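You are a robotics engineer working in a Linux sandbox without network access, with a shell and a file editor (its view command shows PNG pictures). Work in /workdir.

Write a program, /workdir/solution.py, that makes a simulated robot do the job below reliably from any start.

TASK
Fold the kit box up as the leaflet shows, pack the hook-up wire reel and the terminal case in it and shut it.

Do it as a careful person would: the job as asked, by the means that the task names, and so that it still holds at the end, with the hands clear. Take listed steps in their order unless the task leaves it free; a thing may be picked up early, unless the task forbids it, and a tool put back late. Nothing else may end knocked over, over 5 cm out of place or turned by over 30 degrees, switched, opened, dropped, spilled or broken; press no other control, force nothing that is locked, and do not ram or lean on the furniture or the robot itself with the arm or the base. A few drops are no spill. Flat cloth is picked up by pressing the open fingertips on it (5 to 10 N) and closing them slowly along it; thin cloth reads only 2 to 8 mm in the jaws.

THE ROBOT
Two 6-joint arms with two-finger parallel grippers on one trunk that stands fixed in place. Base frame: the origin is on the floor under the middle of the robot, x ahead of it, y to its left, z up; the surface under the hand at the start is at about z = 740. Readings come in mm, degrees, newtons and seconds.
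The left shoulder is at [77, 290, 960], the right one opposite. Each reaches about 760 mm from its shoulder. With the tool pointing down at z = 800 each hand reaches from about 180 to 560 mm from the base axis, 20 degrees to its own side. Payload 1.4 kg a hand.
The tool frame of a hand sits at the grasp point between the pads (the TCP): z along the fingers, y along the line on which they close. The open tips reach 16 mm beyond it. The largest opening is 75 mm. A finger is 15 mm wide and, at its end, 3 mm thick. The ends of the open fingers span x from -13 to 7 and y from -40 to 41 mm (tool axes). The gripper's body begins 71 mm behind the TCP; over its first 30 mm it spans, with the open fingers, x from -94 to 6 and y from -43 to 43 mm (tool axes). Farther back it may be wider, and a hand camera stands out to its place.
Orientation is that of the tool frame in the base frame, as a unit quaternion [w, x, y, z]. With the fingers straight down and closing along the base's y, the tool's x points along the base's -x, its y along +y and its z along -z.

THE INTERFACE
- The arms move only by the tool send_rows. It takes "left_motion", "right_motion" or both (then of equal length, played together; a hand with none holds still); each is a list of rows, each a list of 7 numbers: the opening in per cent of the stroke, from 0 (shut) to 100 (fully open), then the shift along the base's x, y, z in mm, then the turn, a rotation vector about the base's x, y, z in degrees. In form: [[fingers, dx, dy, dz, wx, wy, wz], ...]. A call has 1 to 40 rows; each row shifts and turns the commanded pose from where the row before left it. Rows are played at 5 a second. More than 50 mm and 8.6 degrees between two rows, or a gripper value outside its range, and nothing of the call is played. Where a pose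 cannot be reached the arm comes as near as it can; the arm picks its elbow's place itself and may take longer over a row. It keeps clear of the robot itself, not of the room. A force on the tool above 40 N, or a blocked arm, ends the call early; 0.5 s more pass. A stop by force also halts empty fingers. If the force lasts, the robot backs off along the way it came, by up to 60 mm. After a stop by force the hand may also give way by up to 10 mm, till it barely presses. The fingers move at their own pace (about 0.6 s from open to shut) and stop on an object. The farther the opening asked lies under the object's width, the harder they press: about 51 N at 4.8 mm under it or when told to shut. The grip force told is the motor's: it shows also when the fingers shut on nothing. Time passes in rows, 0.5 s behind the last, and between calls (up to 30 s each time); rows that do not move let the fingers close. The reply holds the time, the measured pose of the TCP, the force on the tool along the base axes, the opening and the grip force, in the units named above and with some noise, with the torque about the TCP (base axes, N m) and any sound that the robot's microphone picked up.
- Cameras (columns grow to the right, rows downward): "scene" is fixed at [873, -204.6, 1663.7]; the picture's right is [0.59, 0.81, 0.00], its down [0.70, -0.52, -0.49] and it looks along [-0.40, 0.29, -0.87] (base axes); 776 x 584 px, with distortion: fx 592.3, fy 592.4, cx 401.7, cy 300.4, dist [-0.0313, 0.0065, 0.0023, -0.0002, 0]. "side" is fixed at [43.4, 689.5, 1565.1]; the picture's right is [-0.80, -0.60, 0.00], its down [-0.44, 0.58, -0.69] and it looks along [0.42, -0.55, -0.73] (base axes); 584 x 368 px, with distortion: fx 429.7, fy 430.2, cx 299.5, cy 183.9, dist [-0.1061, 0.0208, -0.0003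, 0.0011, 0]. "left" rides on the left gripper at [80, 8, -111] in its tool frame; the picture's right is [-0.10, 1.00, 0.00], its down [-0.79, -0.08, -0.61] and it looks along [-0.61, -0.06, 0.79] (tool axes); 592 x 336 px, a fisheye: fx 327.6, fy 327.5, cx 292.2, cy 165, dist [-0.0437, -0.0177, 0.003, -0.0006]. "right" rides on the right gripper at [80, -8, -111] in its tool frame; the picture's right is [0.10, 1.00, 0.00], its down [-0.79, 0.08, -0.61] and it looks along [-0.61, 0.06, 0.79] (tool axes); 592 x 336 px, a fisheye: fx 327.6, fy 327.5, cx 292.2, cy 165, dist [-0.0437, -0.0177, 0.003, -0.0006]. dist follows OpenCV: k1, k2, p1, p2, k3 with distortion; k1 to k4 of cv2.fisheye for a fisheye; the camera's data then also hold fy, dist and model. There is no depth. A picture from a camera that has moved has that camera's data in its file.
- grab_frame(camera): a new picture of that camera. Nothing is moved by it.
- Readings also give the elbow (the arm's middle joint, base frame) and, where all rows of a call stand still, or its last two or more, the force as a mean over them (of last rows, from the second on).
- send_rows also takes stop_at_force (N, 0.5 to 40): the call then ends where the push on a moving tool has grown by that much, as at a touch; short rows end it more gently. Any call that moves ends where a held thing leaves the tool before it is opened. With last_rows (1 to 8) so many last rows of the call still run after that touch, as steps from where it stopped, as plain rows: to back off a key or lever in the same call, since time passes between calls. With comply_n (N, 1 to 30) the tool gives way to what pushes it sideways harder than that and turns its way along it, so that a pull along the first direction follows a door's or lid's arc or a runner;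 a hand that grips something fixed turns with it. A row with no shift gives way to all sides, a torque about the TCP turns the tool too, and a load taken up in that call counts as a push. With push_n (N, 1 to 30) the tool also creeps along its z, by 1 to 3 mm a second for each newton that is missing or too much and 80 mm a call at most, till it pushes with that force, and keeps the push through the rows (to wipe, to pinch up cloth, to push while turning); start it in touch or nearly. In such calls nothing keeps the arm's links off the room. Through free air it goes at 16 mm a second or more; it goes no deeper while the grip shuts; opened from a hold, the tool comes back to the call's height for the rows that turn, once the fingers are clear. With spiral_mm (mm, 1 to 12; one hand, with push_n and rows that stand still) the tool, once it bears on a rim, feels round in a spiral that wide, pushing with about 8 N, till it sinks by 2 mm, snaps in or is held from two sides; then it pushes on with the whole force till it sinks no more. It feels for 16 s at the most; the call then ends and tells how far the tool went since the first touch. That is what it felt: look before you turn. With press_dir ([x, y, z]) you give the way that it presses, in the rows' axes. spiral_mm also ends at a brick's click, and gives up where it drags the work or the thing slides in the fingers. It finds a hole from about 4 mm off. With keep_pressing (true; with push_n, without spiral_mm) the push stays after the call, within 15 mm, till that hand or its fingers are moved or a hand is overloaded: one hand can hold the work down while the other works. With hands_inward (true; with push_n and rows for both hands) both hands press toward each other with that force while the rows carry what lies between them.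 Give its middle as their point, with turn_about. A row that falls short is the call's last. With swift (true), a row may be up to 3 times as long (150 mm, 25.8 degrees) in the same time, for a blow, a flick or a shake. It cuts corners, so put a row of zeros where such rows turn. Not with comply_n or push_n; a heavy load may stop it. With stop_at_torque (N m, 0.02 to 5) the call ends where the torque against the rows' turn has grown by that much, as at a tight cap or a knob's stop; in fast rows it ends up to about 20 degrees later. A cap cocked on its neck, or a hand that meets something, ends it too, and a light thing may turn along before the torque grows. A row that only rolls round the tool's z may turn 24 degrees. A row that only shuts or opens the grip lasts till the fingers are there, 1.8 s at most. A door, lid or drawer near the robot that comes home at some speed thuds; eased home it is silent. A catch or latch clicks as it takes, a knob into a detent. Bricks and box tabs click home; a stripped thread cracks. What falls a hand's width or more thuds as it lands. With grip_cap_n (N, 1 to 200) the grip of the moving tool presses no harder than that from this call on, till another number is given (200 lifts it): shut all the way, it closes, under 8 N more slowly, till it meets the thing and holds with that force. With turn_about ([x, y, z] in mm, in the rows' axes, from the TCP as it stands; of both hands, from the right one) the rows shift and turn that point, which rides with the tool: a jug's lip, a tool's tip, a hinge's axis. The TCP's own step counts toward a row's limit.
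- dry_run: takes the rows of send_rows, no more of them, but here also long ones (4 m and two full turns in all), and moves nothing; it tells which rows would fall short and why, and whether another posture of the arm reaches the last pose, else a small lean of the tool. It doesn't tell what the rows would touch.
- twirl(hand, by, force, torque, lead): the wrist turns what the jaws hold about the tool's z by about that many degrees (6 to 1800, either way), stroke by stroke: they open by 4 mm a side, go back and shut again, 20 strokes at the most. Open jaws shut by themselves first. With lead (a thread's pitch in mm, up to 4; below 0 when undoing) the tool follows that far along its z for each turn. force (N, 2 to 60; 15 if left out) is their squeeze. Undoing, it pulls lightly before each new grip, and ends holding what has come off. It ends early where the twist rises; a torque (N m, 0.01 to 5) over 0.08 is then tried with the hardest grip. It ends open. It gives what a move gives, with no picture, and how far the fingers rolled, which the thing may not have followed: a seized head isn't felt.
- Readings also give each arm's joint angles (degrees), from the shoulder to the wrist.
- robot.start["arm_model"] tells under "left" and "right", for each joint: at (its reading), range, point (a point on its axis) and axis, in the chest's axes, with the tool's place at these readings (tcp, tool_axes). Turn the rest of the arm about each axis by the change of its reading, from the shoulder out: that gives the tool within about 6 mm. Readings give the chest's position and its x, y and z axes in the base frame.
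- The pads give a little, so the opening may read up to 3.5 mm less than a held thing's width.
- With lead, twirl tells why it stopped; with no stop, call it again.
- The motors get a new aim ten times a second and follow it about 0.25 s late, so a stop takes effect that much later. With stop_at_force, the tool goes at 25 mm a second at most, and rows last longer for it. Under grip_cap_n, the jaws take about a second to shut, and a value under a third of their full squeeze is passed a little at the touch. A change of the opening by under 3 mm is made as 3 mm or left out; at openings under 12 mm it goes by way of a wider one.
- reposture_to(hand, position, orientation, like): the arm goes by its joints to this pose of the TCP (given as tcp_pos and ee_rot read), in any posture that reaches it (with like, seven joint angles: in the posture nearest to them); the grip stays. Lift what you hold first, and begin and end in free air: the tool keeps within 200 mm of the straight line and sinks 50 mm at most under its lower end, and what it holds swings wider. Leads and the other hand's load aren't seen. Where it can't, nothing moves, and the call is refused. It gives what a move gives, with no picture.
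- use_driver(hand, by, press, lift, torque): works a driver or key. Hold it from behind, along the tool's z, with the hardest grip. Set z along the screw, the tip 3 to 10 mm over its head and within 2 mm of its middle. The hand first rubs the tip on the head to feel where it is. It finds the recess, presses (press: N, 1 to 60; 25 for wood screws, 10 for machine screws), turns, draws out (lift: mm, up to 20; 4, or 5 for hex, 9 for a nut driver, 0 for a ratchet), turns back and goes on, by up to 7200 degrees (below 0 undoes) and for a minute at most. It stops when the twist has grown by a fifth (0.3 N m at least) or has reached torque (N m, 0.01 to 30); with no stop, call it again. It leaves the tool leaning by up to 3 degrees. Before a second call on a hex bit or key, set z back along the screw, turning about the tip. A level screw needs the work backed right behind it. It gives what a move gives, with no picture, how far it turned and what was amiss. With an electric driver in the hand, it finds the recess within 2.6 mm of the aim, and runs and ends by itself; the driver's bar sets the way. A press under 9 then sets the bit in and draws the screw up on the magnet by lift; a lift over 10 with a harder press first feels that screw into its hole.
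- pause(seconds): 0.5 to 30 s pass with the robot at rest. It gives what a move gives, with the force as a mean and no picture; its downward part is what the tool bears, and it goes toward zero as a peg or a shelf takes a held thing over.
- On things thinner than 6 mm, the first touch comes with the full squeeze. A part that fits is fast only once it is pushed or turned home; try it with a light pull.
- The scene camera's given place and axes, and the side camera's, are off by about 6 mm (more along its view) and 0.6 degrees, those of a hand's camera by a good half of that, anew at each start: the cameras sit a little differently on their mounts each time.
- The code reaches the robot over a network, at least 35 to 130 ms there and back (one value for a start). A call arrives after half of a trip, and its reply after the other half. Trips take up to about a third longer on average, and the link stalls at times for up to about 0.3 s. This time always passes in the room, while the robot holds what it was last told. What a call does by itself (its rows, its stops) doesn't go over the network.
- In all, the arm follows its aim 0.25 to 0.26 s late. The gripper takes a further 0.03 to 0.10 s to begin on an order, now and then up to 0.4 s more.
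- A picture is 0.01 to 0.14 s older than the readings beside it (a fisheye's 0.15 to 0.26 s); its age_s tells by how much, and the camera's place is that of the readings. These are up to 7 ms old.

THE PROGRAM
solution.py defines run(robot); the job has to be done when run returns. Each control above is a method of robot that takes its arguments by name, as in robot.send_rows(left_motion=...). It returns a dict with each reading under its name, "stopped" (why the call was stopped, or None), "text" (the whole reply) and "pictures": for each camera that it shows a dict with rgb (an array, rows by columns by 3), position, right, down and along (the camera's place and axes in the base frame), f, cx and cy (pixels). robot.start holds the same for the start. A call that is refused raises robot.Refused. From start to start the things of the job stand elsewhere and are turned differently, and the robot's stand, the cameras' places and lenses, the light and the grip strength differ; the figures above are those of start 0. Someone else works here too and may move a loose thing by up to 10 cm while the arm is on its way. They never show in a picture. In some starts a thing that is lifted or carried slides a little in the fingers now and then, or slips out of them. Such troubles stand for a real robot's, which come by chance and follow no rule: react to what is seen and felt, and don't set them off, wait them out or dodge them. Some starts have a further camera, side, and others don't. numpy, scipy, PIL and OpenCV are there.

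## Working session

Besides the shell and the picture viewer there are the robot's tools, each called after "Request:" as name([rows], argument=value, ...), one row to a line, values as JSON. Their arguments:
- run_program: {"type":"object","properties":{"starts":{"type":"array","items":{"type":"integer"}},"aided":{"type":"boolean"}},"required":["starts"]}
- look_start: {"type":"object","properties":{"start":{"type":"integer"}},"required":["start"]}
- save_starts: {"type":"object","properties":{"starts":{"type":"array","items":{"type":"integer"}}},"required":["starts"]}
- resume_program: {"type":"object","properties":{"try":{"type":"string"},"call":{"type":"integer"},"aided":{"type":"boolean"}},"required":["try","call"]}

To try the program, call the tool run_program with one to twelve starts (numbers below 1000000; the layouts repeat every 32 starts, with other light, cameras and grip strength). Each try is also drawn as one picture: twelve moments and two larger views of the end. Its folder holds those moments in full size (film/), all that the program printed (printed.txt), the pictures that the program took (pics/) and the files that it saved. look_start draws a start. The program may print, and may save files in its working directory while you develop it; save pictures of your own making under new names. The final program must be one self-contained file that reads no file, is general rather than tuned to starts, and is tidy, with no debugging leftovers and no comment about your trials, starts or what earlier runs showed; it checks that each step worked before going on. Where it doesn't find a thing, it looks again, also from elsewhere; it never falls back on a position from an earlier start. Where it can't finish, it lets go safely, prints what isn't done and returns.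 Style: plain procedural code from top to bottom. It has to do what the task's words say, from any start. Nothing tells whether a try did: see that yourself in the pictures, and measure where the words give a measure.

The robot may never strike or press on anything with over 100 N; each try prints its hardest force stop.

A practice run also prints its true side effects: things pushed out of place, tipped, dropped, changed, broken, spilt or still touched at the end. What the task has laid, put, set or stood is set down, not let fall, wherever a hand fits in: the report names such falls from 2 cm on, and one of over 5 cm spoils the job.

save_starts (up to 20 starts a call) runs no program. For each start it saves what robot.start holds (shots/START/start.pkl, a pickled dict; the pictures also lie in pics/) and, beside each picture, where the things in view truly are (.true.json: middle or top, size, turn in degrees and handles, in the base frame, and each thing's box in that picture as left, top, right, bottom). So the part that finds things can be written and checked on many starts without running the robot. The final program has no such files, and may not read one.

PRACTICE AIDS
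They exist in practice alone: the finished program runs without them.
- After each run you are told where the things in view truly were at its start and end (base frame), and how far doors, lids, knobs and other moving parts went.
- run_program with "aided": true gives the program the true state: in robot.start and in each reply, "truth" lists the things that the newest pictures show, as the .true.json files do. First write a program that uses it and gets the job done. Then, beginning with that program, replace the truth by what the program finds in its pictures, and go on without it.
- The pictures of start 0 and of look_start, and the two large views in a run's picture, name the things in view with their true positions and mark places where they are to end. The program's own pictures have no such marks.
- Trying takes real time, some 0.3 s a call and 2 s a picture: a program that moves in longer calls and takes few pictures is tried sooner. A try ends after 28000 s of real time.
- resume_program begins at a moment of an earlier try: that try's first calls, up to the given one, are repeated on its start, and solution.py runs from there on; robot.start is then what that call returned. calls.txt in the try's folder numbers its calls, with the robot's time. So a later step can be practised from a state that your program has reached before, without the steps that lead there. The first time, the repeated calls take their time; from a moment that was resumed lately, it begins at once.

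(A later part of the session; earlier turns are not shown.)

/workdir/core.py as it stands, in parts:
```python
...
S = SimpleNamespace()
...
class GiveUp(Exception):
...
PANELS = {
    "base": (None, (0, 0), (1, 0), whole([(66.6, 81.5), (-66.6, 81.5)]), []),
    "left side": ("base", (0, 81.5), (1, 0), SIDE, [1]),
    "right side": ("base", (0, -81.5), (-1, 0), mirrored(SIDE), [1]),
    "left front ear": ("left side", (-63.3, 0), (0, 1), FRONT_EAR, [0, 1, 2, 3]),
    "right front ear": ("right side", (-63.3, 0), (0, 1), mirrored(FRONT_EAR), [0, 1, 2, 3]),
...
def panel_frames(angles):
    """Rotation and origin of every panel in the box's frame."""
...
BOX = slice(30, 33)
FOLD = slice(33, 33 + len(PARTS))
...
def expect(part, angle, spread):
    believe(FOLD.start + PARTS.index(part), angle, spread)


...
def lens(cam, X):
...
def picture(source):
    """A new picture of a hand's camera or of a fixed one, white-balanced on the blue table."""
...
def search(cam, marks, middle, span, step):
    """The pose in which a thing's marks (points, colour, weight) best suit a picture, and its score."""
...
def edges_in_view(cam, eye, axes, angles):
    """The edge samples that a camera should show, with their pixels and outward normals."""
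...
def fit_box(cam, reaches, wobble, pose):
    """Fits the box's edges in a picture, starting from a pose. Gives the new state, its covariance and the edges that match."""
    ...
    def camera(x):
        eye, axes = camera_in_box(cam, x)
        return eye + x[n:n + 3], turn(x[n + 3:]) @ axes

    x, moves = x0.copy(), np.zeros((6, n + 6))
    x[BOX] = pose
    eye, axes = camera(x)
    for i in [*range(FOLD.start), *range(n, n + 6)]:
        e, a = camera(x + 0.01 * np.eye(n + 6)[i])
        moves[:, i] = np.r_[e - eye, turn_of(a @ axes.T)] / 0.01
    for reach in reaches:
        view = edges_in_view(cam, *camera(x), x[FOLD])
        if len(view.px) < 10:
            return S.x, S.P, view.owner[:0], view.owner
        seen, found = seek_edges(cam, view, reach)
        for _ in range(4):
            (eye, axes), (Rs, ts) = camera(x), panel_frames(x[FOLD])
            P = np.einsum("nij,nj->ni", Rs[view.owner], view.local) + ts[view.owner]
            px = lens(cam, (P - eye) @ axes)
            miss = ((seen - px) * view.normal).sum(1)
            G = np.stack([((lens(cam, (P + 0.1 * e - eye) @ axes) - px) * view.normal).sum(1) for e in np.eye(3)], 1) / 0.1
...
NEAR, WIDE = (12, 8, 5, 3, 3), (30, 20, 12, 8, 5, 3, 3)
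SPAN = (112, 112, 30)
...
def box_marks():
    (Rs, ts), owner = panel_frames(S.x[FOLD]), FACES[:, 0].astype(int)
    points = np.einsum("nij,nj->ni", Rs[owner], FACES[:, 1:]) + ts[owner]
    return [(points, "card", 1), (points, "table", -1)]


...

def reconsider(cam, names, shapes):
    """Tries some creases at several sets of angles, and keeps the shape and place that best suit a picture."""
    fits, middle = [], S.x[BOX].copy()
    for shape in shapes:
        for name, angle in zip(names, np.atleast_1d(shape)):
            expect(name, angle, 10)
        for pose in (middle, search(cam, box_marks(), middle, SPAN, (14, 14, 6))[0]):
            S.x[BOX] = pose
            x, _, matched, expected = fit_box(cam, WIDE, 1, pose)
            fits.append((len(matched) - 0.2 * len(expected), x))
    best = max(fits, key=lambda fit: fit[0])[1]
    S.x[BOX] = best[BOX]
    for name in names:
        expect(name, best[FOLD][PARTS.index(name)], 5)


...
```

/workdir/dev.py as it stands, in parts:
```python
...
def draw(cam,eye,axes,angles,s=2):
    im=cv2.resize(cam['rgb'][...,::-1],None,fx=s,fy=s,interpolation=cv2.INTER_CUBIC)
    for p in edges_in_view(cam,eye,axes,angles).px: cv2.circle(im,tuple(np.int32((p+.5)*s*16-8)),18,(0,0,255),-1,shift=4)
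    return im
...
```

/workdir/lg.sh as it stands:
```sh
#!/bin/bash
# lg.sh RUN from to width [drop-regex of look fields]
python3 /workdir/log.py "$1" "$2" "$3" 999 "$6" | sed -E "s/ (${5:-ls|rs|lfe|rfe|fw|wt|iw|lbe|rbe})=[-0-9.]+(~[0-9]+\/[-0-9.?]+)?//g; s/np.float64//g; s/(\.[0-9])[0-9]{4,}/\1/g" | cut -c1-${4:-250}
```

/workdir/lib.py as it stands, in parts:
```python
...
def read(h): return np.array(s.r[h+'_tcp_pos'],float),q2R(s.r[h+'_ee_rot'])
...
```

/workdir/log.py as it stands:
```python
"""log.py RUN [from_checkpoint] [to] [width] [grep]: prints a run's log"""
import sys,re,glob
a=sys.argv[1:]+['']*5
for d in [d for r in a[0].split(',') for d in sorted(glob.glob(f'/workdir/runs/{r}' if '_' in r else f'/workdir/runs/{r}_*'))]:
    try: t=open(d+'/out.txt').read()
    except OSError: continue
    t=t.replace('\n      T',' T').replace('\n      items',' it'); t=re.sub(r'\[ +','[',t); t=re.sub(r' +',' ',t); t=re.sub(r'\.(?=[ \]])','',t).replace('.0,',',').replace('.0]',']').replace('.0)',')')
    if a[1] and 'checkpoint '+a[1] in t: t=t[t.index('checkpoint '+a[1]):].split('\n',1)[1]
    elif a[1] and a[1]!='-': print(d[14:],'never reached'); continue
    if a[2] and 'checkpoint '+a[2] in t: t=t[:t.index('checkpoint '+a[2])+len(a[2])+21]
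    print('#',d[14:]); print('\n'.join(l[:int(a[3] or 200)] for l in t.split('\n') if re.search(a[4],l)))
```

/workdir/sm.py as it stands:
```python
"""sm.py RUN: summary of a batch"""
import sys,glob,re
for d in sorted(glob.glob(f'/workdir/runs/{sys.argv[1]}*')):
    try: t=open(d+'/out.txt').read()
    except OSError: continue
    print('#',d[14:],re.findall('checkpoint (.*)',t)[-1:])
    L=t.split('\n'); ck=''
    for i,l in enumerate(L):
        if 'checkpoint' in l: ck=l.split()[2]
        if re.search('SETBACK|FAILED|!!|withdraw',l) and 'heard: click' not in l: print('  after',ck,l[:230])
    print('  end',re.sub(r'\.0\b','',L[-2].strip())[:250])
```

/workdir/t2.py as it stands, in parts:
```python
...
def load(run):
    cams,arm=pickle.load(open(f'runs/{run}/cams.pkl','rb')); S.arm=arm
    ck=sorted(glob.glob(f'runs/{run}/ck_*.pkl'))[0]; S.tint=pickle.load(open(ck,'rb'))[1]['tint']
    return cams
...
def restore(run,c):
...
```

```bash
cd /workdir; python3 sm.py 066 | grep -v "left the tool" | cut -c1-260
```

```text
# 066_start36 ['finish call 455 t=805.5 cpu=34']
  end T bw=87.6 fw=89.4 iw=90.1 lbe=89.5 lfe=89.6 llw=92.5 ls=90.9 l=95.1 lf=84.6 rfe=89.6 rlw=96.6 rs=89.7 wt=89.1 box=(386, -9, 741, -4, 0)
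# 066_start40 ['finish call 442 t=819.6 cpu=36']
  end T fw=89.4 iw=92.9 lfe=89.6 llw=89.6 ls=90.5 l=95.4 lf=84.2 rbe=89.6 rfe=89.6 rlw=95.4 rs=89.7 wt=86.3 box=(399, -7, 741, -6, 0)
# 066_start41 ['clear_itemreel call 51 t=74.0 cpu=17']
  after clear_itemreel [55] SETBACK the left hand can't reach [398. 389. 801.] ['clear_item:231', 'pick:194', 'move:329', 'plan_rows:316', 'rows_to:295']
  after clear_itemreel [76] SETBACK the left hand can't reach [399. 388. 768.] ['clear_item:231', 'pick:194', 'move:329', 'plan_rows:316', 'rows_to:295']
  after clear_itemreel [103] SETBACK the left hand can't reach [398. 388. 768.] ['clear_item:231', 'pick:194', 'move:329', 'plan_rows:316', 'rows_to:295']
  after clear_itemreel [130] SETBACK the left hand can't reach [398. 388. 768.] ['clear_item:231', 'pick:194', 'move:329', 'plan_rows:316', 'rows_to:295']
  after clear_itemreel FAILED GiveUp('it went wrong too often') ['attempt:902']
  end T box=(466, 84, 741, -19, 0)
# 066_start42 ['finish call 447 t=813.5 cpu=35']
  end T fw=89.4 iw=90.8 lfe=89.6 llw=91.1 ls=89.9 lf=84.9 rbe=89.4 rfe=89.6 rlw=96.1 rs=89.7 wt=88.3 box=(401, 2, 741, -6, 0)
# 066_start43 ['finish call 527 t=919.5 cpu=46']
  after tip_tray [245] SETBACK the inner wall hasn't come down inside ['lock_front:586', 'roll_front:547', 'check:37']
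  after tip_tray [287] SETBACK the inner wall hasn't come down inside ['lock_front:586', 'roll_front:547', 'check:37']
  end T fw=89.4 iw=90.7 lbe=89.5 llw=91.7 ls=90.9 l=95.5 lf=84.2 rbe=89.4 rfe=89.6 rlw=94.1 rs=89.8 wt=88.5 box=(388, -9, 741, -5, 0)
# 066_start44 ['finish call 447 t=801.6 cpu=35']
  after packcase [436] SETBACK the wings don't go into the box ['shut_lid:878', 'lower_lid:830', 'check:37']
  end T fw=89.4 iw=91 lfe=89.6 llw=85.4 ls=91.1 l=46.6 lf=66.6 rbe=87.3 rfe=89.6 rlw=95.7 rs=89.1 wt=88.2 box=(402, -29, 741, -11, 0)
# 066_start45 ['centre_blank call 103 t=148.5 cpu=20']
  after centre_blank [112] !! ['stopped in row 5 (left hand): the arm was blocked (hand on something outside); the commanded pose is now the measured one']
  after centre_blank [112] SETBACK stopped in row 5 (left hand): the arm was blocked (hand on something outside); the commanded pose is now the measured one ['fold_side:382', 'prise_side:326', 'move:346']
  after centre_blank [146] !! ['left hand out of reach, approached as far as the arm can: row 3 (row 3: the arm would meet the other arm; short by 3.0 mm and 0.0 degrees)']
  after centre_blank [146] SETBACK a pose is out of reach ['fold_side:382', 'prise_side:316', 'move:346']
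  after centre_blank [148] !! ['left hand out of reach, approached as far as the arm can: row 1 (row 1: the arm would meet the other arm; short by 10.0 mm and 1.0 degrees)', 'right hand out of reach, approached as far as the arm can: row 1 (row 1: the
  after centre_blank [149] !! ['left hand out of reach, approached as far as the arm can: row 1 (row 1: the arm would meet the other arm; short by 9.0 mm and 1.0 degrees)', 'right hand out of reach, approached as far as the arm can: row 1 (row 1: the 
  after centre_blank [172] !! ['stopped in row 5 (left hand): the arm was blocked (hand on something outside); the commanded pose is now the measured one']
  after centre_blank [172] SETBACK stopped in row 5 (left hand): the arm was blocked (hand on something outside); the commanded pose is now the measured one ['fold_side:382', 'prise_side:326', 'move:346']
  after centre_blank [205] !! ['left hand out of reach, approached as far as the arm can: row 5 (row 5: the arm would meet the other arm; short by 5.0 mm and 1.0 degrees)']
  after centre_blank [205] SETBACK a pose is out of reach ['fold_side:382', 'prise_side:320', 'move:346']
  after centre_blank FAILED GiveUp('it went wrong too often') ['attempt:902']
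  after centre_blank [207] !! ['left hand out of reach, approached as far as the arm can: row 1 (row 1: the arm would meet the other arm; short by 7.0 mm and 1.0 degrees)']
  after centre_blank [208] !! ['left hand out of reach, approached as far as the arm can: row 1 (row 1: the arm would meet the other arm; short by 7.0 mm and 1.0 degrees)', 'right hand out of reach, approached as far as the arm can: row 1 (row 1: the 
  end T box=(373, -204, 742, -5, 0)
# 066_start46 ['finish call 465 t=839.0 cpu=37']
  end T bw=87.5 fw=89.4 iw=94.5 lbe=89.4 lfe=89.6 llw=87.8 ls=90 l=94.6 lf=85.1 rbe=89.4 rfe=89.6 rlw=94.7 rs=89.7 wt=84.6 box=(405, -18, 741, -7, 0)
# 066_start47 ['finish call 426 t=773.2 cpu=35']
  after packcase [415] SETBACK the wings don't go into the box ['shut_lid:878', 'lower_lid:830', 'check:37']
  end T fw=89.4 iw=92.5 lfe=89.6 llw=85.9 ls=91.3 l=46.9 lf=68.3 rbe=86.4 rfe=89.6 rlw=96.5 rs=89 wt=86.6 box=(403, -22, 741, -9, 0)
# 066_start48 ['finish call 416 t=794.6 cpu=33']
  after packcase [405] SETBACK the wings don't go into the box ['shut_lid:878', 'lower_lid:830', 'check:37']
  end T fw=89.4 iw=92.1 lfe=89.6 ls=91.1 l=46.1 lf=67.7 rbe=85.9 rfe=89.6 rlw=97 rs=89 wt=87 box=(405, -20, 741, -10, 0)
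# 066_start49 ['finish call 453 t=839.0 cpu=35']
  end T fw=89.4 iw=91 lfe=89.6 llw=88 ls=90.9 l=95.2 lf=84.5 rbe=89.4 rfe=89.6 rlw=96.5 rs=89.7 wt=88.1 box=(404, -11, 741, -7, 0)
# 066_start50 ['finish call 428 t=772.8 cpu=33']
  end T fw=89.4 iw=90.7 lfe=89.6 llw=91.9 ls=91 l=95.5 lf=84.2 rbe=89.5 rlw=95 rs=89.8 wt=88.4 box=(396, -19, 741, -9, 0)
```

```bash
cd /workdir && for s in 44 47 48 49; do ./lg.sh 066_start$s packcase finish 250 "ls|rs|lfe|rfe|fw|wt|iw|lbe|rbe" ; done
```

```text
# 066_start44
[425] look l 145/218 off0.00 box [407.1 -17 -0.7] err [-2.9 -2 0.3] bw=42~1/? l=50~2/? llw=84~1/87.5 rlw=92~1/95.8 lf=66~6/66.9
[426] look r 130/211 off0.00 box [406.8 -17 -0.9] err [-3.2 -2 0.1] bw=41~1/? l=50~1/? llw=84~1/87.5 rlw=91~1/95.8 lf=66~6/66.9
[429] (72, (50.2), 2, 0, 40) l: tip[-69.6 -11.4 30 ] lag[0.9 -1.4 -0 ] F[-2.5 0.6 0.1] w0.0 r: tip[71.9 -10.6 60.6] lag[-3.3 -0.1 -1.4] F[2.8 -0.7 -0.8] w50.5 T bw=82.5 box=(413, -15, 741, -2, 0)
[431] (88, (52.2), 3, 0, 46) l: tip[-69.4 -11.3 29.9] lag[1.1 -1.3 -0.1] F[-3.2 1.2 0.6] w0.0 r: tip[59.4 -8.5 75.2] lag[4.2 2 12.4] F[4.4 -0.2 3.2] w59.8 T bw=86.3 l=45.0
[433] (87, 56, 2, 0.9, 54) l: tip[-69.3 -11.4 30 ] lag[1.2 -1.4 0 ] F[-4.3 0.7 0.7] w0.0 r: tip[58.8 -7.6 79.1] lag[6.9 2.9 14.8] F[4.7 1.8 2.8] w65.8 T 
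[435] (85, 66, 0.5, 1.2, 56) l: tip[-69.3 -11.8 30 ] lag[1.2 -1.8 0 ] F[-2.7 1.7 2.4] w0.0 r: tip[60.7 -6.7 81.9] lag[10.5 3.8 20.1] F[2.9 0.1 4.9] w66.0 T bw=87.1
[436] SETBACK the wings don't go into the box ['shut_lid:878', 'lower_lid:830', 'check:37'] T 
[444] look l 158/232 off0.00 box [397.1 -29.3 -11.4] err [-4.9 -0.3 -0.4] bw=100~1/? l=82~1/46.6 llw=84~1/85.4 rlw=91~1/95.7 lf=90~5/66.6
[445] look r 135/235 off0.00 box [397.5 -29.8 -11.5] err [-4.5 -0.8 -0.5] l=81~1/46.6 llw=84~1/85.4 rlw=91~1/95.7 lf=90~5/66.6
== checkpoint shut_lid call 445 t=797.1 cpu=35
[446] end T llw=85.4 l=46.6 box=(402, -29, 741, -11, 0)
== checkpoint finish call 447 
# 066_start47
[404] look l 127/208 off0.00 box [404.4 -18.1 0.3] err [-3.6 -7.1 -0.7] bw=42~1/? l=48~1/? llw=83~1/87.7 rlw=90~1/96.6 lf=66~6/68.5
[405] look r 122/206 off0.00 box [404.5 -18.2 0.2] err [-3.5 -7.2 -0.8] bw=42~1/? l=48~1/? llw=83~1/87.7 rlw=90~1/96.6 lf=66~6/68.5
[408] (72, (47.8), 2, 0, 40) l: tip[-69.3 -10.9 28.1] lag[1.2 -0.9 -1.9] F[-2.6 0.7 0.5] w0.0 r: tip[74.6 -9.4 60.5] lag[-1.3 1.1 -1.9] F[3.8 -0.2 -0.9] w53.3 T bw=78.8 l=45.4 box=(410, -11, 741, 0, 0)
[410] (88, (49.8), 3, 0, 46) l: tip[-69.3 -10.8 28.1] lag[1.2 -0.8 -1.9] F[-4.5 0.1 0.6] w0.0 r: tip[59.7 -9 71.3] lag[3.8 1.5 7.9] F[5.2 -0.8 0.7] w59.5 T bw=86.6 box=(410, -11, 742, 0, 1)
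[412] (87, 56, 2, 0.9, 54) l: tip[-69.1 -11 28.2] lag[1.4 -1 -1.8] F[-3.8 1.6 0.9] w0.0 r: tip[58.6 -9.1 76.6] lag[6.7 1.4 12.3] F[5.1 1.5 3.2] w66.5 T l=44.5 box=(410, -11, 741, 0, 0)
[414] (85, 66, 0.5, 1.2, 56) l: tip[-69.1 -11.2 28.2] lag[1.4 -1.3 -1.8] F[-3.1 0.5 0.6] w0.0 r: tip[60.6 -7.9 79.3] lag[10.4 2.6 17.6] F[3.7 -1.2 5.6] w66.5 T
[415] SETBACK the wings don't go into the box ['shut_lid:878', 'lower_lid:830', 'check:37'] T bw=87.3
[423] look l 153/216 off0.00 box [397.4 -27.4 -9.8] err [-5.6 -5.4 -0.8] bw=82~1/? l=96~1/46.9 llw=84~1/85.9 rlw=90~1/96.5 lf=90~5/68.3
[424] look r 89/225 off0.00 box [398.5 -27.8 -9.9] err [-4.5 -5.8 -0.9] bw=82~1/? l=96~1/46.9 llw=83~1/85.9 rlw=90~1/96.5 lf=90~5/68.3
== checkpoint shut_lid call 424 t=768.5 cpu=35
[425] end T llw=85.9 l=46.9 box=(403, -22, 741, -9, 0)
== checkpoint finish call 426 
# 066_start48
[394] look l 164/243 off0.00 box [406.5 -9.6 0.3] err [-6.5 -4.6 -0.7] bw=42~1/? l=46~1/? llw=83~1/88.0 rlw=89~1/97.1 lf=66~2/68.0
[395] look r 139/247 off0.00 box [406.5 -9.8 0.2] err [-6.5 -4.8 -0.8] bw=43~1/? l=46~1/? llw=83~1/88.0 rlw=90~1/97.1 lf=66~1/68.0
[398] (72, (46.0), 2, 0, 40) l: tip[-70.5 -7.2 29.6] lag[0 2.8 -0.4] F[-2.4 0.9 1.1] w0.0 r: tip[73.7 -11.2 62 ] lag[-2.8 -0.7 -0.5] F[3.7 -0.2 -1.5] w53.0 T bw=80.0 box=(415, -6, 741, -1, 0)
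[400] (88, (48.0), 3, 0, 46) l: tip[-70.4 -7.2 29.5] lag[0.1 2.8 -0.5] F[-4.1 1.1 0.9] w0.0 r: tip[58.9 -10.2 70.9] lag[2.5 0.3 7.1] F[4.8 -0.6 0.4] w59.7 T bw=86.8 l=44.4 lf=67.9 box=(415, -6, 742, -1, 0)
[402] (87, 56, 2, 0.9, 54) l: tip[-70.3 -7.3 29.6] lag[0.2 2.7 -0.4] F[-3.9 2 1.4] w0.0 r: tip[56.9 -8.6 77.8] lag[5 1.9 13.4] F[3.9 -0.7 3.8] w65.9 T box=(415, -6, 741, -1, 0)
[404] (85, 66, 0.5, 1.2, 56) l: tip[-70.2 -7.5 29.5] lag[0.3 2.5 -0.5] F[-2.5 1.2 1.8] w0.0 r: tip[60.8 -8.9 79.3] lag[10.6 1.6 17.5] F[3 -0.2 5 ] w66.3 T bw=87.5
[405] SETBACK the wings don't go into the box ['shut_lid:878', 'lower_lid:830', 'check:37'] T 
[413] look l 147/210 off0.00 box [397.2 -22.2 -10.6] err [-7.8 -2.2 -0.6] bw=80~1/? l=98~1/46.1 llw=83~1/86.2 rlw=90~1/97.0 lf=89~5/67.7
[414] look r 122/232 off0.00 box [397.8 -23.1 -10.8] err [-7.2 -3.1 -0.8] bw=78~1/? l=100~1/46.1 llw=83~1/86.2 rlw=90~1/97.0 lf=88~4/67.7
== checkpoint shut_lid call 414 t=790.0 cpu=33
[415] end T l=46.1 box=(405, -20, 741, -10, 0)
== checkpoint finish call 416 
# 066_start49
[417] look l 158/256 off0.00 box [407.1 -15 -0.9] err [-1.9 -1 0.1] bw=40~1/? l=48~1/? llw=83~1/87.5 rlw=89~1/97.5 lf=63~2/64.9
[418] look r 146/263 off0.00 box [407.2 -15.1 -0.9] err [-1.8 -1.1 0.1] bw=41~1/? l=49~1/? llw=83~1/87.5 rlw=90~1/97.5 lf=62~1/64.9
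[421] (72, (48.6), 2, 0, 40) l: tip[-69.9 -9.2 27 ] lag[0.6 0.8 -3 ] F[-4.4 1 2.5] w0.0 r: tip[72.5 -8.5 57.5] lag[-3.1 2 -4.8] F[3.2 -0.6 0 ] w52.5 T bw=80.0 box=(412, -14, 741, -2, 0)
[423] (88, (50.6), 3, 0, 46) l: tip[-69.3 -8.4 26.9] lag[1.2 1.6 -3.1] F[-4.3 1 0.7] w0.0 r: tip[55.7 -10.8 59.6] lag[0 -0.3 -3.5] F[3.7 -1.2 -1.6] w59.0 T bw=90.5 l=54.6 box=(412, -15, 743, -3, 1)
[425] (87, 56, 2, 0.9, 54) l: tip[-69.1 -8.7 27 ] lag[1.4 1.3 -3 ] F[-2.5 1.9 0.8] w0.0 r: tip[51.4 -11.7 58.7] lag[-0.6 -1.2 -5.6] F[4.4 -0.9 -0.3] w66.0 T l=58.8 box=(412, -15, 741, -3, 0)
[427] (85, 66, 0.5, 1.2, 56) l: tip[-69.3 -9.3 27.5] lag[1.2 0.7 -2.5] F[-1.6 1.1 0.2] w0.0 r: tip[48.4 -11.1 55.5] lag[-1.9 -0.6 -6.3] F[1.7 -0.7 0 ] w66.0 T l=67.0
[431] look l 54/94 off0.01 box [407.1 -12.1 -3.7] err [-3.9 2.9 0.3] bw=90~1/90.2 l=67~1/67.4 llw=83~1/? rlw=90~1/97.5 lf=64~1/64.8
[432] look r 25/45 off0.00 box [406.8 -12.8 -3.8] err [-4.2 2.2 0.2] bw=90~1/90.2 l=67~1/67.4 llw=83~1/? rlw=89~1/97.5 lf=64~1/64.8
[434] ((74.4), (66.5), 2) l: tip[-65.7 8.1 79.2] lag[0 0.1 -3.2] F[-1.9 -0.1 1.5] w0.0 r: tip[50.6 -9.8 54.6] lag[-3.9 0.7 -4.5] F[2.5 -0.4 0.9] w58.0 T bw=89.2 l=69.2 lf=75.1 box=(409, -15, 741, -4, 0)
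[436] (90, (67.0), 3.8) l: tip[-58.2 7.4 76.7] lag[2.7 -0.6 0.2] F[-3.7 0.5 1.5] w0.0 r: tip[48.3 -9.1 54.7] lag[-6 1.4 -4.3] F[2.9 -0.2 2.1] w58.0 T bw=85.2 l=74.3 lf=94.0 box=(405, -12, 741, -6, 0)
[438] (104, (67.0), 5.3) l: tip[-51.7 7.8 74.5] lag[3.6 -0.2 0.9] F[-6 1.5 1.4] w0.0 r: tip[48.4 -9.3 55 ] lag[-6 1.2 -4 ] F[5.1 -1 0.2] w58.2 T lf=114.8 box=(405, -11, 741, -6, 0)
[440] (104, (74.0), 5.3) l: tip[-53.3 7.6 58.9] lag[4.1 -0.4 0.3] F[-4.4 0.8 1.5] w0.0 r: tip[45.8 -8.8 51.1] lag[-7 1.7 -5.5] F[4.5 -0.6 2.4] w58.0 T bw=86.2 l=81.4 lf=121.5 rlw=96.5
[442] off l: tip[-84.2 8.5 60.3] lag[-0.2 0.5 -1.4] F[0.8 0.1 -1.1] w0.0 r: tip[42.5 -12.4 46.8] lag[-7.5 -1.9 -7 ] F[0.7 0 2.1] w58.0 T bw=87.0 l=88.0 lf=90.5 box=(404, -11, 741, -7, 0)
[444] pressed l: tip[-84.4 8.5 60.3] lag[-0.4 0.5 -1.4] F[0.9 -1 -1.3] w0.0 r: tip[40.6 -13.7 41.6] lag[-6.8 -3.2 -8.3] F[-1.5 -2 6.9] w58.0 T bw=88.7 l=94.4 lf=85.5
[450] look l 149/165 off0.00 box [399.6 -10.5 -7.3] err [-4.4 0.5 -0.3] bw=90~1/? l=94~1/95.2 llw=90~3/88.0 rlw=90~3/96.5 lf=90~5/84.5
[451] look r 172/202 off0.00 box [400.2 -11.1 -7.6] err [-3.8 -0.1 -0.6] bw=88~1/? l=95~1/95.2 llw=90~3/88.0 rlw=90~3/96.5 lf=90~5/84.5
== checkpoint shut_lid call 451 t=834.5 cpu=35
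[452] end T l=95.2 lf=84.5
== checkpoint finish call 453 
```

```bash
cd /workdir && cat t6.py; for s in 44 47 48 49 36 40 42 43 46 50; do echo "== $s"; python3 log.py 066_start$s tip_tray packreel 999 | grep -E "squeezed|let go|pressed" | grep -oE "^\[[0-9]+\] [a-z ]+|(ls|rs|llw|rlw|wt)=[0-9.]+|w[0-9.]+ " | tr '\n' ' ' | cut -c1-420; echo; done
```

```text
"""t6.py RUN n... : refit consecutive looks (pairs) offline"""
from t2 import *
run=sys.argv[1]; ims=[]; last=-9
for c in load(run):
    if c['tag']=='look' and (str(c['n']) in sys.argv[2:] or len(sys.argv)==2):
        cam=restore(run,c)
        if c['n']!=last+1: S.x,S.P=c['x0'].copy(),c['P0'].copy()
        last=c['n']
        S.x,S.P,m,e=fit_box(cam,WIDE,1,S.x[BOX]); sd=np.sqrt(np.diag(S.P))[FOLD]
        b=c['truth'].get('kit box'); err=S.x[BOX]-[*b['centre'][:2],b['yaw']+90] if b else ''
        print(c['n'],len(m),len(e),' '.join(f'{short(p)}={fold(p):.0f}~{sd[PARTS.index(p)]:.0f}/{c["ang"].get(p)}' for p in PARTS[10:]),err)
        ims.append(draw(cam,*cam['fitted'],S.x[FOLD],1.5)[:,100:800])
cv2.imwrite('v.png',np.vstack([np.hstack(ims[i:i+2]) for i in range(0,len(ims)-1,2)]))
== 44
[252] squeezed l w8.8  ls=88.5 rs=88.5 wt=73.1 [266] pressed  wt=88.4 [267] pressed r [299] let go l w30.1  w30.1  llw=0.0 [322] squeezed  w13.0  w2.5  llw=161.0 [326] let go l w33.4  llw=87.6 [352] squeezed  w2.5  w11.8  rlw=160.8 [357] let go r w33.8  rlw=92.6 [373] squeezed  w2.5  w16.1  rlw=160.6 [383] let go l w30.4  w33.6  rlw=95.8 

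== 47
[241] squeezed l w8.9  ls=88.5 rs=88.5 wt=72.8 [257] pressed  wt=86.7 [258] pressed r [290] let go l w30.0  w30.0  [313] squeezed  w12.5  w2.4  llw=162.2 [317] let go l w33.6  llw=87.8 [340] squeezed  w2.4  w13.2  rlw=161.9 [344] let go r w33.8  rlw=88.4 [358] squeezed  w2.6  w15.1  rlw=161.9 [367] let go l w29.8  w34.1  rlw=96.6 

== 48
[235] squeezed l w9.0  ls=88.4 rs=88.4 wt=71.6 [247] pressed  wt=87.0 [248] pressed r [280] let go l w30.0  w30.0  llw=0.1 rlw=0.3 [303] squeezed  w11.7  w2.7  llw=162.7 [307] let go l w33.9  llw=88.1 [330] squeezed  w2.7  w12.9  rlw=161.9 [334] let go r w33.9  rlw=88.4 [348] squeezed  w2.3  w15.2  rlw=162.1 [357] let go l w30.4  w34.3  rlw=97.1 

== 49
[256] squeezed l w9.0  ls=88.5 rs=88.5 wt=73.1 [270] pressed  wt=88.1 [271] pressed r [303] let go l w30.0  w30.0  llw=0.1 [326] squeezed  w13.0  w2.5  llw=160.6 [330] let go l w33.8  llw=87.6 [353] squeezed  w2.5  w13.0  rlw=160.5 [357] let go r w34.5  rlw=87.7 [371] squeezed  w2.5  w15.0  rlw=162.4 [380] let go l w30.5  w34.5  rlw=97.5 

== 36
[251] squeezed l w9.0  ls=88.5 rs=88.5 wt=73.2 [265] pressed  ls=89.2 rs=89.2 wt=89.2 [266] pressed r [298] let go l w30.1  w29.9  rlw=0.9 [322] squeezed  w11.5  w2.5  llw=166.2 [327] let go l w33.6  llw=92.7 [351] squeezed  w2.5  w11.3  rlw=164.5 [355] let go r w34.3  rlw=88.7 [369] squeezed  w2.5  w14.7  rlw=162.6 [378] let go l w30.6  w34.5  rlw=97.2 

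== 40
[238] squeezed l w8.8  ls=88.4 rs=88.4 wt=71.0 [252] pressed  wt=86.3 [253] pressed r [285] let go l w30.3  w30.3  [309] squeezed  w12.6  w2.7  llw=160.6 [314] let go l w33.7  llw=89.8 [340] squeezed  w2.7  w12.6  rlw=160.1 [345] let go r w34.0  rlw=91.5 [360] squeezed  w2.7  w15.0  rlw=162.3 [369] let go l w29.6  w33.7  rlw=96.3 

== 42
[249] squeezed l w9.0  ls=88.5 rs=88.5 wt=72.9 [261] pressed  wt=88.4 [262] pressed r [294] let go l w30.1  w30.1  [318] squeezed  w11.8  w2.6  llw=163.9 [323] let go l w33.8  llw=91.3 [347] squeezed  w2.6  w12.8  rlw=162.0 [351] let go r w33.9  rlw=88.1 [365] squeezed  w2.6  w15.2  rlw=161.8 [374] let go l w29.4  w33.6  rlw=96.6 

== 43
[244] squeezed l w33.8  ls=73.6 wt=8.8 [286] squeezed l w0.0  ls=86.2 rs=86.3 wt=74.8 [322] squeezed l w8.7  ls=88.5 rs=88.5 wt=73.4 [338] pressed  wt=88.6 [339] pressed r [371] let go l w30.0  w30.0  [395] squeezed  w11.8  w2.7  llw=164.5 [400] let go l w34.2  llw=91.9 [425] squeezed  w2.7  w11.8  rlw=166.3 [430] let go r w34.6  rlw=91.8 [445] squeezed  w2.3  w15.2  rlw=162.0 [454] let go l w30.4  w34.2  rlw=95.0 

== 46
[266] squeezed l w9.0  ls=88.5 rs=88.5 wt=73.4 [282] pressed  wt=84.9 [283] pressed r [315] let go l w30.0  w30.0  [338] squeezed  w12.9  w2.3  llw=164.5 [342] let go l w34.3  llw=87.6 [365] squeezed  w2.7  w13.3  rlw=163.8 [369] let go r w33.5  rlw=88.9 [383] squeezed  w2.3  w15.2  rlw=161.8 [392] let go l w30.4  w33.9  rlw=95.4 

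== 50
[225] squeezed l w8.8  ls=88.3 rs=88.3 wt=70.0 [239] pressed  ls=89.1 rs=89.1 wt=88.5 [240] pressed r [272] let go l w30.0  w30.0  rlw=0.1 [296] squeezed  w11.8  w2.5  llw=165.8 [301] let go l w33.8  llw=92.2 [325] squeezed  w2.5  w12.5  rlw=165.6 [329] let go r w33.5  rlw=89.5 [343] squeezed  w2.5  w15.5  rlw=161.6 [354] let go l w29.8  w34.0  rlw=95.9 
```

```bash
cd /workdir && for s in 44 47 48 49 40 42 46; do echo "== $s"; python3 log.py 066_start$s tip_tray finish 999 | grep -v look | grep -E " (ls|rs|lbe|rbe)=" | sed -E 's/^(\[[0-9]+\] [^:]{0,14}).* T /\1 /' | grep -oE "^\[[0-9]+\] [a-z(0-9 ,]+|(ls|rs|lbe|rbe)=[0-9.]+" | tr '\n' ' ' | cut -c1-520; echo; done; cat t2.py | head -30
```

```text
== 44
[231] (88, 8, 8, 2 rs=84.2 [239] back 12 l iw ls=84.8 [241] back  rs=85.4 [243] back 18 l fw ls=86.8 rs=86.7 [245] down l fw ls=89.8 rs=89.8 [252] squeezed l bw lbe=85.5 ls=88.5 rbe=86.7 rs=88.5 [277] lifted l ls [284] up l bw lbe=89.6 ls=90.2 rbe=89.6 [286] pinched l bw ls=91.4 [295] creased l bw lbe=88.3 rbe=87.4 [373] squeezed 2 rbe=86.7 [375] twisted l bw lbe=87.2 [429] (72, np lbe=89.3 rbe=89.0 [446] end llw rbe=87.3 

== 47
[226] (88, 8, 8, 2 rs=83.7 [228] (90, 35, 12, 4 fw ls=84.0 [232] back 0 l fw ls=87.1 rs=87.1 [234] down l fw ls=89.5 rs=89.5 [241] squeezed l fw ls=88.5 rbe=85.8 rs=88.5 [268] lifted l ls [275] up l lbe rbe=89.5 [277] pinched l bw ls=91.5 [286] creased l bw lbe=88.3 rbe=86.5 [360] twisted l bw lbe=87.4 [408] (72, np lbe=89.2 rbe=88.7 [414] (85, 66, 0 rbe=89.4 [425] end llw rbe=86.4 

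== 48
[220] (88, 8, 8, 2 rs=83.3 [224] (90, 68, 19, 4 iw rs=84.3 [226] back 0 l fw ls=88.5 rs=88.5 [228] down l fw ls=90.0 rs=90.0 [235] squeezed l fw ls=88.4 rbe=84.0 rs=88.4 [258] lifted l bw ls=90.0 [261] under l lbe [265] up l lbe ls=90.7 rbe=89.4 [267] pinched l bw ls=91.4 [276] creased l bw lbe=88.3 rbe=86.6 [280] let go l bw rbe=85.6 [350] twisted l bw lbe=87.2 rbe=84.4 [353] back l bw rbe=85.8 [398] (72, np lbe=89.2 rbe=88.8 [415] end l rbe=85.9 

== 49
[245] (90, 68, 19, 4 lfe ls=86.9 rs=86.9 [247] back 0 l iw ls=90.4 rs=90.4 [256] squeezed l bw ls=88.5 rs=88.5 [281] lifted l ls [288] up l lbe rbe=89.4 [290] pinched l bw ls=91.2 [299] creased l bw lbe=88.1 rbe=86.7 [371] squeezed 1 rbe=86.0 [373] twisted l bw lbe=86.8 [376] back l bw lbe=87.6 [421] (72, np lbe=89.1 rbe=88.8 [423] (88, np lbe=90.0 rbe=90.0 [436] (90, np rbe=89.2 [444] pressed l bw rbe=91.0 rs=89.7 [452] end l rbe=89.4 

== 40
[221] (88, 8, 8, 2 rs=83.0 [225] (90, 68, 19, 4 iw rs=83.7 [229] back 12 l fw ls=85.8 rs=85.8 [231] down l fw ls=89.6 rs=89.6 [238] squeezed l fw ls=88.4 rs=88.4 [263] lifted l bw ls=89.7 [266] under l lbe [270] up l lbe rbe=89.5 [272] pinched l bw ls=90.9 [281] creased l bw lbe=87.8 rbe=86.4 [285] let go l bw rbe=85.5 [362] twisted l bw lbe=86.3 [365] back l bw lbe=87.2 [410] (72, np lbe=89.1 rbe=88.9 [412] (88, np lbe=90.0 rbe=90.0 [423] (np rbe=89.3 [425] (90, np lbe=89.3 [433] pressed l bw rbe=91.4 rs=89.7 [441

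== 42
[238] back 12 l iw ls=84.8 [240] back  rs=85.5 [242] down l fw ls=90.0 rs=90.0 [246] deep l iw rbe=83.6 [249] squeezed l fw lbe=84.3 ls=88.5 rs=88.5 [272] lifted l bw ls=89.9 [279] up l lbe rbe=89.3 [290] creased l bw lbe=87.3 rbe=86.5 [294] let go l bw rbe=85.7 [301] pinched l lbe [367] twisted l bw lbe=85.2 [370] back l bw lbe=86.5 [415] (72, np lbe=89.0 rbe=88.8 [417] (88, np lbe=90.0 rbe=90.0 [430] (90, np lbe=89.3 rbe=89.2 [438] pressed l bw rbe=91.0 rs=89.7 [446] end lf rbe=89.4 

== 46
[255] (90, 68, 19, 4 iw rs=84.1 [257] back 0 l fw ls=86.6 rs=86.6 [259] down l fw ls=89.5 rs=89.5 [266] squeezed l fw lbe=83.4 ls=88.5 rbe=86.0 rs=88.5 [293] lifted l bw ls=89.7 [300] up l lbe rbe=89.6 [311] creased l bw lbe=87.5 rbe=86.9 [315] let go l bw lbe=86.8 [365] squeezed 1 rbe=86.2 [385] twisted l bw lbe=85.5 [388] back l bw lbe=86.7 [433] (72, np lbe=89.2 rbe=89.1 [435] (88, np lbe=90.0 rbe=90.1 [448] (90, np lbe=89.3 rbe=89.2 [456] pressed l bw rbe=91.2 rs=89.7 [464] end bw rbe=89.4 

import pickle,sys,glob,json
from dev import *
from PIL import Image
def load(run):
    cams,arm=pickle.load(open(f'runs/{run}/cams.pkl','rb')); S.arm=arm
    ck=sorted(glob.glob(f'runs/{run}/ck_*.pkl'))[0]; S.tint=pickle.load(open(ck,'rb'))[1]['tint']
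    return cams
def pics(run): return sorted(glob.glob(f'runs/{run}/pics/*.png'))
def restore(run,c):
    cam=dict(c['cam']); name=NAME.get(cam['hand'],'scene')
    for f in pics(run):
        if f.endswith(name+'.png'):
            j=json.load(open(f[:-4]+'.json'))
            if np.allclose(j['position'],cam['position'],atol=0.06) and abs(int(f.split('/')[-1].split('_')[0])-c['n'])<=getattr(S,'tol',1000):
                cam['rgb']=np.array(Image.open(f).convert('RGB')); cam['file']=f
    cam['soft']=cv2.GaussianBlur(cam['rgb'].astype(np.float32),(0,0),0.7)*S.tint[name]; cam.update(colour_maps(cam['soft']))
    for h in NAME: S.arm[h].slack=c['slack'][h]
    return cam
if __name__=='__main__':
    run=sys.argv[1]; ims=[]
    for c in load(run):
        if c['tag']!='look': continue
        cam=restore(run,c); S.x,S.P=c['x0'].copy(),c['P0'].copy()
        x,P,m,e=fit_box(cam,WIDE,1,S.x[BOX]); k=PARTS.index('lid')
        print(c['n'],cam['file'][-14:],len(m),len(e),'lid',(m==k).sum(),(e==k).sum(),' '.join(f'{short(p)}={x[FOLD][PARTS.index(p)]:.0f}~{np.sqrt(np.diag(P))[FOLD][PARTS.index(p)]:.0f}/{c["ang"].get(p)}' for p in PARTS[10:]),x[BOX])
        ims.append(draw(cam,*cam['fitted'],x[FOLD],1))
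    cv2.imwrite('v.png',np.vstack([np.hstack(ims[i:i+2]) for i in range(0,len(ims)-1,2)]))
```

```bash
cd /workdir && cat > t9.py <<'EOF'
"""t9.py RUN n : scores of the shapes in reconsider"""
from t2 import *
import task
run=sys.argv[1]; ims=[]
names=task.BACK+["lid flap"]; shapes=((45, 46, 68), (50, 58, 68), (70, 50, 68), (85, 70, 80), (90, 90, 90))
for c in load(run):
    if c['tag']=='look' and str(c['n'])==sys.argv[2]:
        cam=restore(run,c); S.x,S.P=c['x0'].copy(),c['P0'].copy(); middle=S.x[BOX].copy(); print(middle,S.x[FOLD])
        for shape in shapes:
            for name, angle in zip(names, shape): expect(name, angle, 10)
            for pose in (middle, search(cam, box_marks(), middle, SPAN, (14, 14, 6))[0]):
                S.x[BOX]=pose
                x,_,m,e=fit_box(cam,WIDE,1,pose)
                print(shape,pose,x[BOX],x[FOLD][[10,11,14]],len(m),len(e),round(len(m)-0.2*len(e)), round(core.outline_score(cam,x)) if hasattr(core,'outline_score') else '')
            ims.append(draw(cam,*cam['fitted'],x[FOLD],1))
cv2.imwrite('v.png',np.hstack([ims[0],ims[-1]]))
EOF
python3 t9.py 066_start44 444
```

```text
[406.8 -17.   -0.9] [ 0.  90.1 88.7 88.7 87.5 84.4 86.5 90.6 90.3 90.2 41.3 50.2 83.9 91.3 66. ]
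(45, 46, 68) [406.8 -17.   -0.9] [397.6 -29.3 -11.3] [46.  48.6 68. ] 125 186 88 
(45, 46, 68) [400.6 -35.7 -10.9] [397.6 -29.6 -11.4] [45.8 48.6 68. ] 127 186 90 
(50, 58, 68) [406.8 -17.   -0.9] [397.6 -29.2 -11.3] [45.7 49.2 68. ] 123 186 86 
(50, 58, 68) [509.5 -62.1 -18.2] [508.1 -65.4 -23.5] [74.3 64.5 66.4] 41 245 -8 
(70, 50, 68) [406.8 -17.   -0.9] [407.1 -27.8  -3.5] [55.7 60.4 74.7] 64 270 10 
(70, 50, 68) [509.5 -62.1 -17.5] [508.7 -64.5 -22.6] [80.9 49.1 61.8] 39 254 -12 
(85, 70, 80) [406.8 -17.   -0.9] [398.6 -25.6 -11. ] [80.4 83.7 70.9] 95 234 48 
(85, 70, 80) [512.6 -62.1 -18.9] [515.7 -61.  -17.2] [96.5 59.6 73.7] 52 170 18 
(90, 90, 90) [406.8 -17.   -0.9] [396.8 -28.5 -11.2] [82.7 95.4 90. ] 141 214 98 
(90, 90, 90) [400.6 -34.1  -8.9] [397.  -28.7 -11.4] [99.4 77.8 89.6] 150 240 102 
```

View /workdir/v.png

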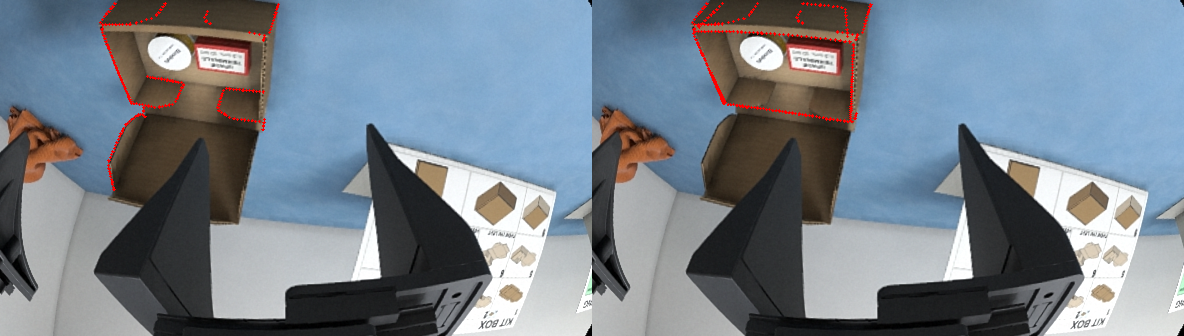

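```bash
cd /workdir && python3 - <<'EOF'
s=open('core.py').read()
s=s.replace('''def reconsider(cam, names, shapes):''','''def outline_score(cam, x):
    """The pixels of card, less those of bare table, that the box in a state would cover in a picture."""
    (eye, axes), mask = cam["fitted"], np.zeros(cam["card"].shape, np.uint8)
    for R, origin, panel in zip(*panel_frames(x[FOLD]), PANELS.values()):
        cv2.fillPoly(mask, [np.int32(lens(cam, (panel[3] @ R[:, :2].T + origin - eye) @ axes))], 1)
    return (cam["card"] - cam["table"])[mask > 0].sum()


def reconsider(cam, names, shapes):''')
s=s.replace("fits.append((len(matched) - 0.2 * len(expected), x))","fits.append((len(matched) - 0.2 * len(expected) + outline_score(cam, x) / 100, x))")
s=s.replace('''    for reach in reaches:
        view = edges_in_view(cam, *camera(x), x[FOLD])
''','''    cam["fitted"] = eye, axes
    for reach in reaches:
        view = edges_in_view(cam, *camera(x), x[FOLD])
''')
open('core.py','w').write(s)
EOF
python3 t9.py 066_start44 444; python3 t9.py 066_start47 423; python3 t9.py 066_start48 413;  python3 t9.py 066_start49 450
```

```text
[406.8 -17.   -0.9] [ 0.  90.1 88.7 88.7 87.5 84.4 86.5 90.6 90.3 90.2 41.3 50.2 83.9 91.3 66. ]
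(45, 46, 68) [406.8 -17.   -0.9] [397.6 -29.3 -11.3] [46.  48.6 68. ] 125 186 88 23896
(45, 46, 68) [400.6 -35.7 -10.9] [397.6 -29.6 -11.4] [45.8 48.6 68. ] 127 186 90 23909
(50, 58, 68) [406.8 -17.   -0.9] [397.6 -29.2 -11.3] [45.7 49.2 68. ] 123 186 86 23854
(50, 58, 68) [509.5 -62.1 -18.2] [508.1 -65.4 -23.5] [74.3 64.5 66.4] 41 245 -8 12635
(70, 50, 68) [406.8 -17.   -0.9] [407.1 -27.8  -3.5] [55.7 60.4 74.7] 64 270 10 20349
(70, 50, 68) [509.5 -62.1 -17.5] [508.7 -64.5 -22.6] [80.9 49.1 61.8] 39 254 -12 13483
(85, 70, 80) [406.8 -17.   -0.9] [398.6 -25.6 -11. ] [80.4 83.7 70.9] 95 234 48 14404
(85, 70, 80) [512.6 -62.1 -18.9] [515.7 -61.  -17.2] [96.5 59.6 73.7] 52 170 18 9404
(90, 90, 90) [406.8 -17.   -0.9] [396.8 -28.5 -11.2] [82.7 95.4 90. ] 141 214 98 15152
(90, 90, 90) [400.6 -34.1  -8.9] [397.  -28.7 -11.4] [99.4 77.8 89.6] 150 240 102 14495
[404.5 -18.2   0.2] [ 0.  90.3 88.5 88.7 87.8 84.3 84.5 90.9 90.3 90.2 41.8 47.9 83.3 90.1 66. ]
(45, 46, 68) [404.5 -18.2   0.2] [398.1 -28.   -9.9] [43.9 49.7 68. ] 121 179 85 23573
(45, 46, 68) [409.2 -33.8 -12.4] [398.3 -28.2 -10. ] [43.7 49.7 68. ] 122 179 86 23574
(50, 58, 68) [404.5 -18.2   0.2] [398.1 -28.   -9.8] [43.6 50.1 68. ] 122 179 86 23551
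(50, 58, 68) [499.4 -55.6 -15.8] [507.4 -61.  -22.7] [73.  51.5 50.4] 48 278 -8 13742
(70, 50, 68) [404.5 -18.2   0.2] [398.1 -28.   -9.8] [43.5 50.4 94.4] 126 223 81 23468
(70, 50, 68) [499.4 -54.  -16.4] [509.3 -59.9 -21.1] [84.2 38.9 53.7] 50 272 -4 13841
(85, 70, 80) [404.5 -18.2   0.2] [398.1 -26.7  -9.4] [76.8 90.8 75.1] 94 203 53 14735
(85, 70, 80) [510.3 -57.1 -15.1] [517.2 -56.2 -15.4] [94.3 61.7 75.9] 59 165 26 9801
(90, 90, 90) [404.5 -18.2   0.2] [397.5 -27.3  -9.7] [82.6 95.6 90. ] 145 207 104 14964
(90, 90, 90) [518.1 -58.7 -17.8] [525.4 -55.1 -12.9] [89.4 90.2 90. ] 75 268 21 8893
[406.5  -9.8   0.2] [ 0.  90.5 88.6 88.4 87.7 84.4 83.4 90.6 90.2 90.2 42.6 46.1 83.1 89.7 65.8]
(45, 46, 68) [406.5  -9.8   0.2] [398.4 -23.1 -10.9] [44.4 48.5 68. ] 113 176 78 20167
(45, 46, 68) [504.5 -53.3 -17.1] [507.  -58.7 -24.8] [69.7 46.2 66.4] 48 296 -11 11862
(50, 58, 68) [406.5  -9.8   0.2] [398.4 -23.1 -10.9] [43.3 49.6 68. ] 112 177 77 20175
(50, 58, 68) [499.8 -53.3 -13.8] [492.9 -51.4 -13.9] [54.  59.3 66.9] 31 264 -22 12852
(70, 50, 68) [406.5  -9.8   0.2] [407.6 -22.6  -2.9] [50.  65.5 75.7] 66 262 14 17904
(70, 50, 68) [501.4 -53.3 -13.8] [498.7 -52.8 -21.1] [78.5 53.9 73.9] 44 248 -6 12654
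(85, 70, 80) [406.5  -9.8   0.2] [398.4 -21.6 -10.1] [76.7 90.9 79.3] 91 198 51 13002
(85, 70, 80) [509.1 -53.3 -17.1] [510.3 -52.1 -17.3] [87.3 68.3 78.7] 53 168 19 9311
(90, 90, 90) [406.5  -9.8   0.2] [397.7 -22.2 -10.6] [79.2 98.4 90. ] 136 209 94 13347
(90, 90, 90) [498.2 -50.2 -17.1] [509.5 -48.8 -16.3] [88.7 86.2 90. ] 57 251 7 8968
[406.8 -12.8  -3.8] [ 0.  90.5 88.8 88.6 87.7 90.  90.  90.4 90.2 90.1 90.  90.  90.  90.  90. ]
(45, 46, 68) [406.8 -12.8  -3.8] [404.   -6.4  -3.7] [45. 46. 68.] 60 180 24 4928
(45, 46, 68) [420.8 -19.   -5.8] [413.4  -9.5  -6.6] [45. 46. 68.] 61 187 24 5264
(50, 58, 68) [406.8 -12.8  -3.8] [404.   -6.3  -3.7] [50. 58. 68.] 59 226 14 4840
(50, 58, 68) [420.8 -19.   -5.8] [412.8  -9.5  -6.6] [50. 58. 68.] 57 233 10 5020
(70, 50, 68) [406.8 -12.8  -3.8] [404.   -6.3  -3.7] [70. 50. 68.] 57 213 14 5452
(70, 50, 68) [318.2 -14.3  26.2] [319.7 -22.2  23.6] [79.3 47.1 63.4] 13 100 -7 4106
(85, 70, 80) [406.8 -12.8  -3.8] [401.4  -8.6  -7.6] [88.7 75.9 91. ] 121 223 76 15421
(85, 70, 80) [402.2 -11.2  -8.5] [401.3  -8.3  -7.7] [88.7 75.9 91.1] 125 223 80 15416
(90, 90, 90) [406.8 -12.8  -3.8] [399.9 -10.8  -7.3] [89.5 93.9 90. ] 149 167 116 15992
(90, 90, 90) [410.  -17.4  -5.1] [400.  -10.9  -7.3] [89.5 94.  90. ] 149 167 116 15992
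```

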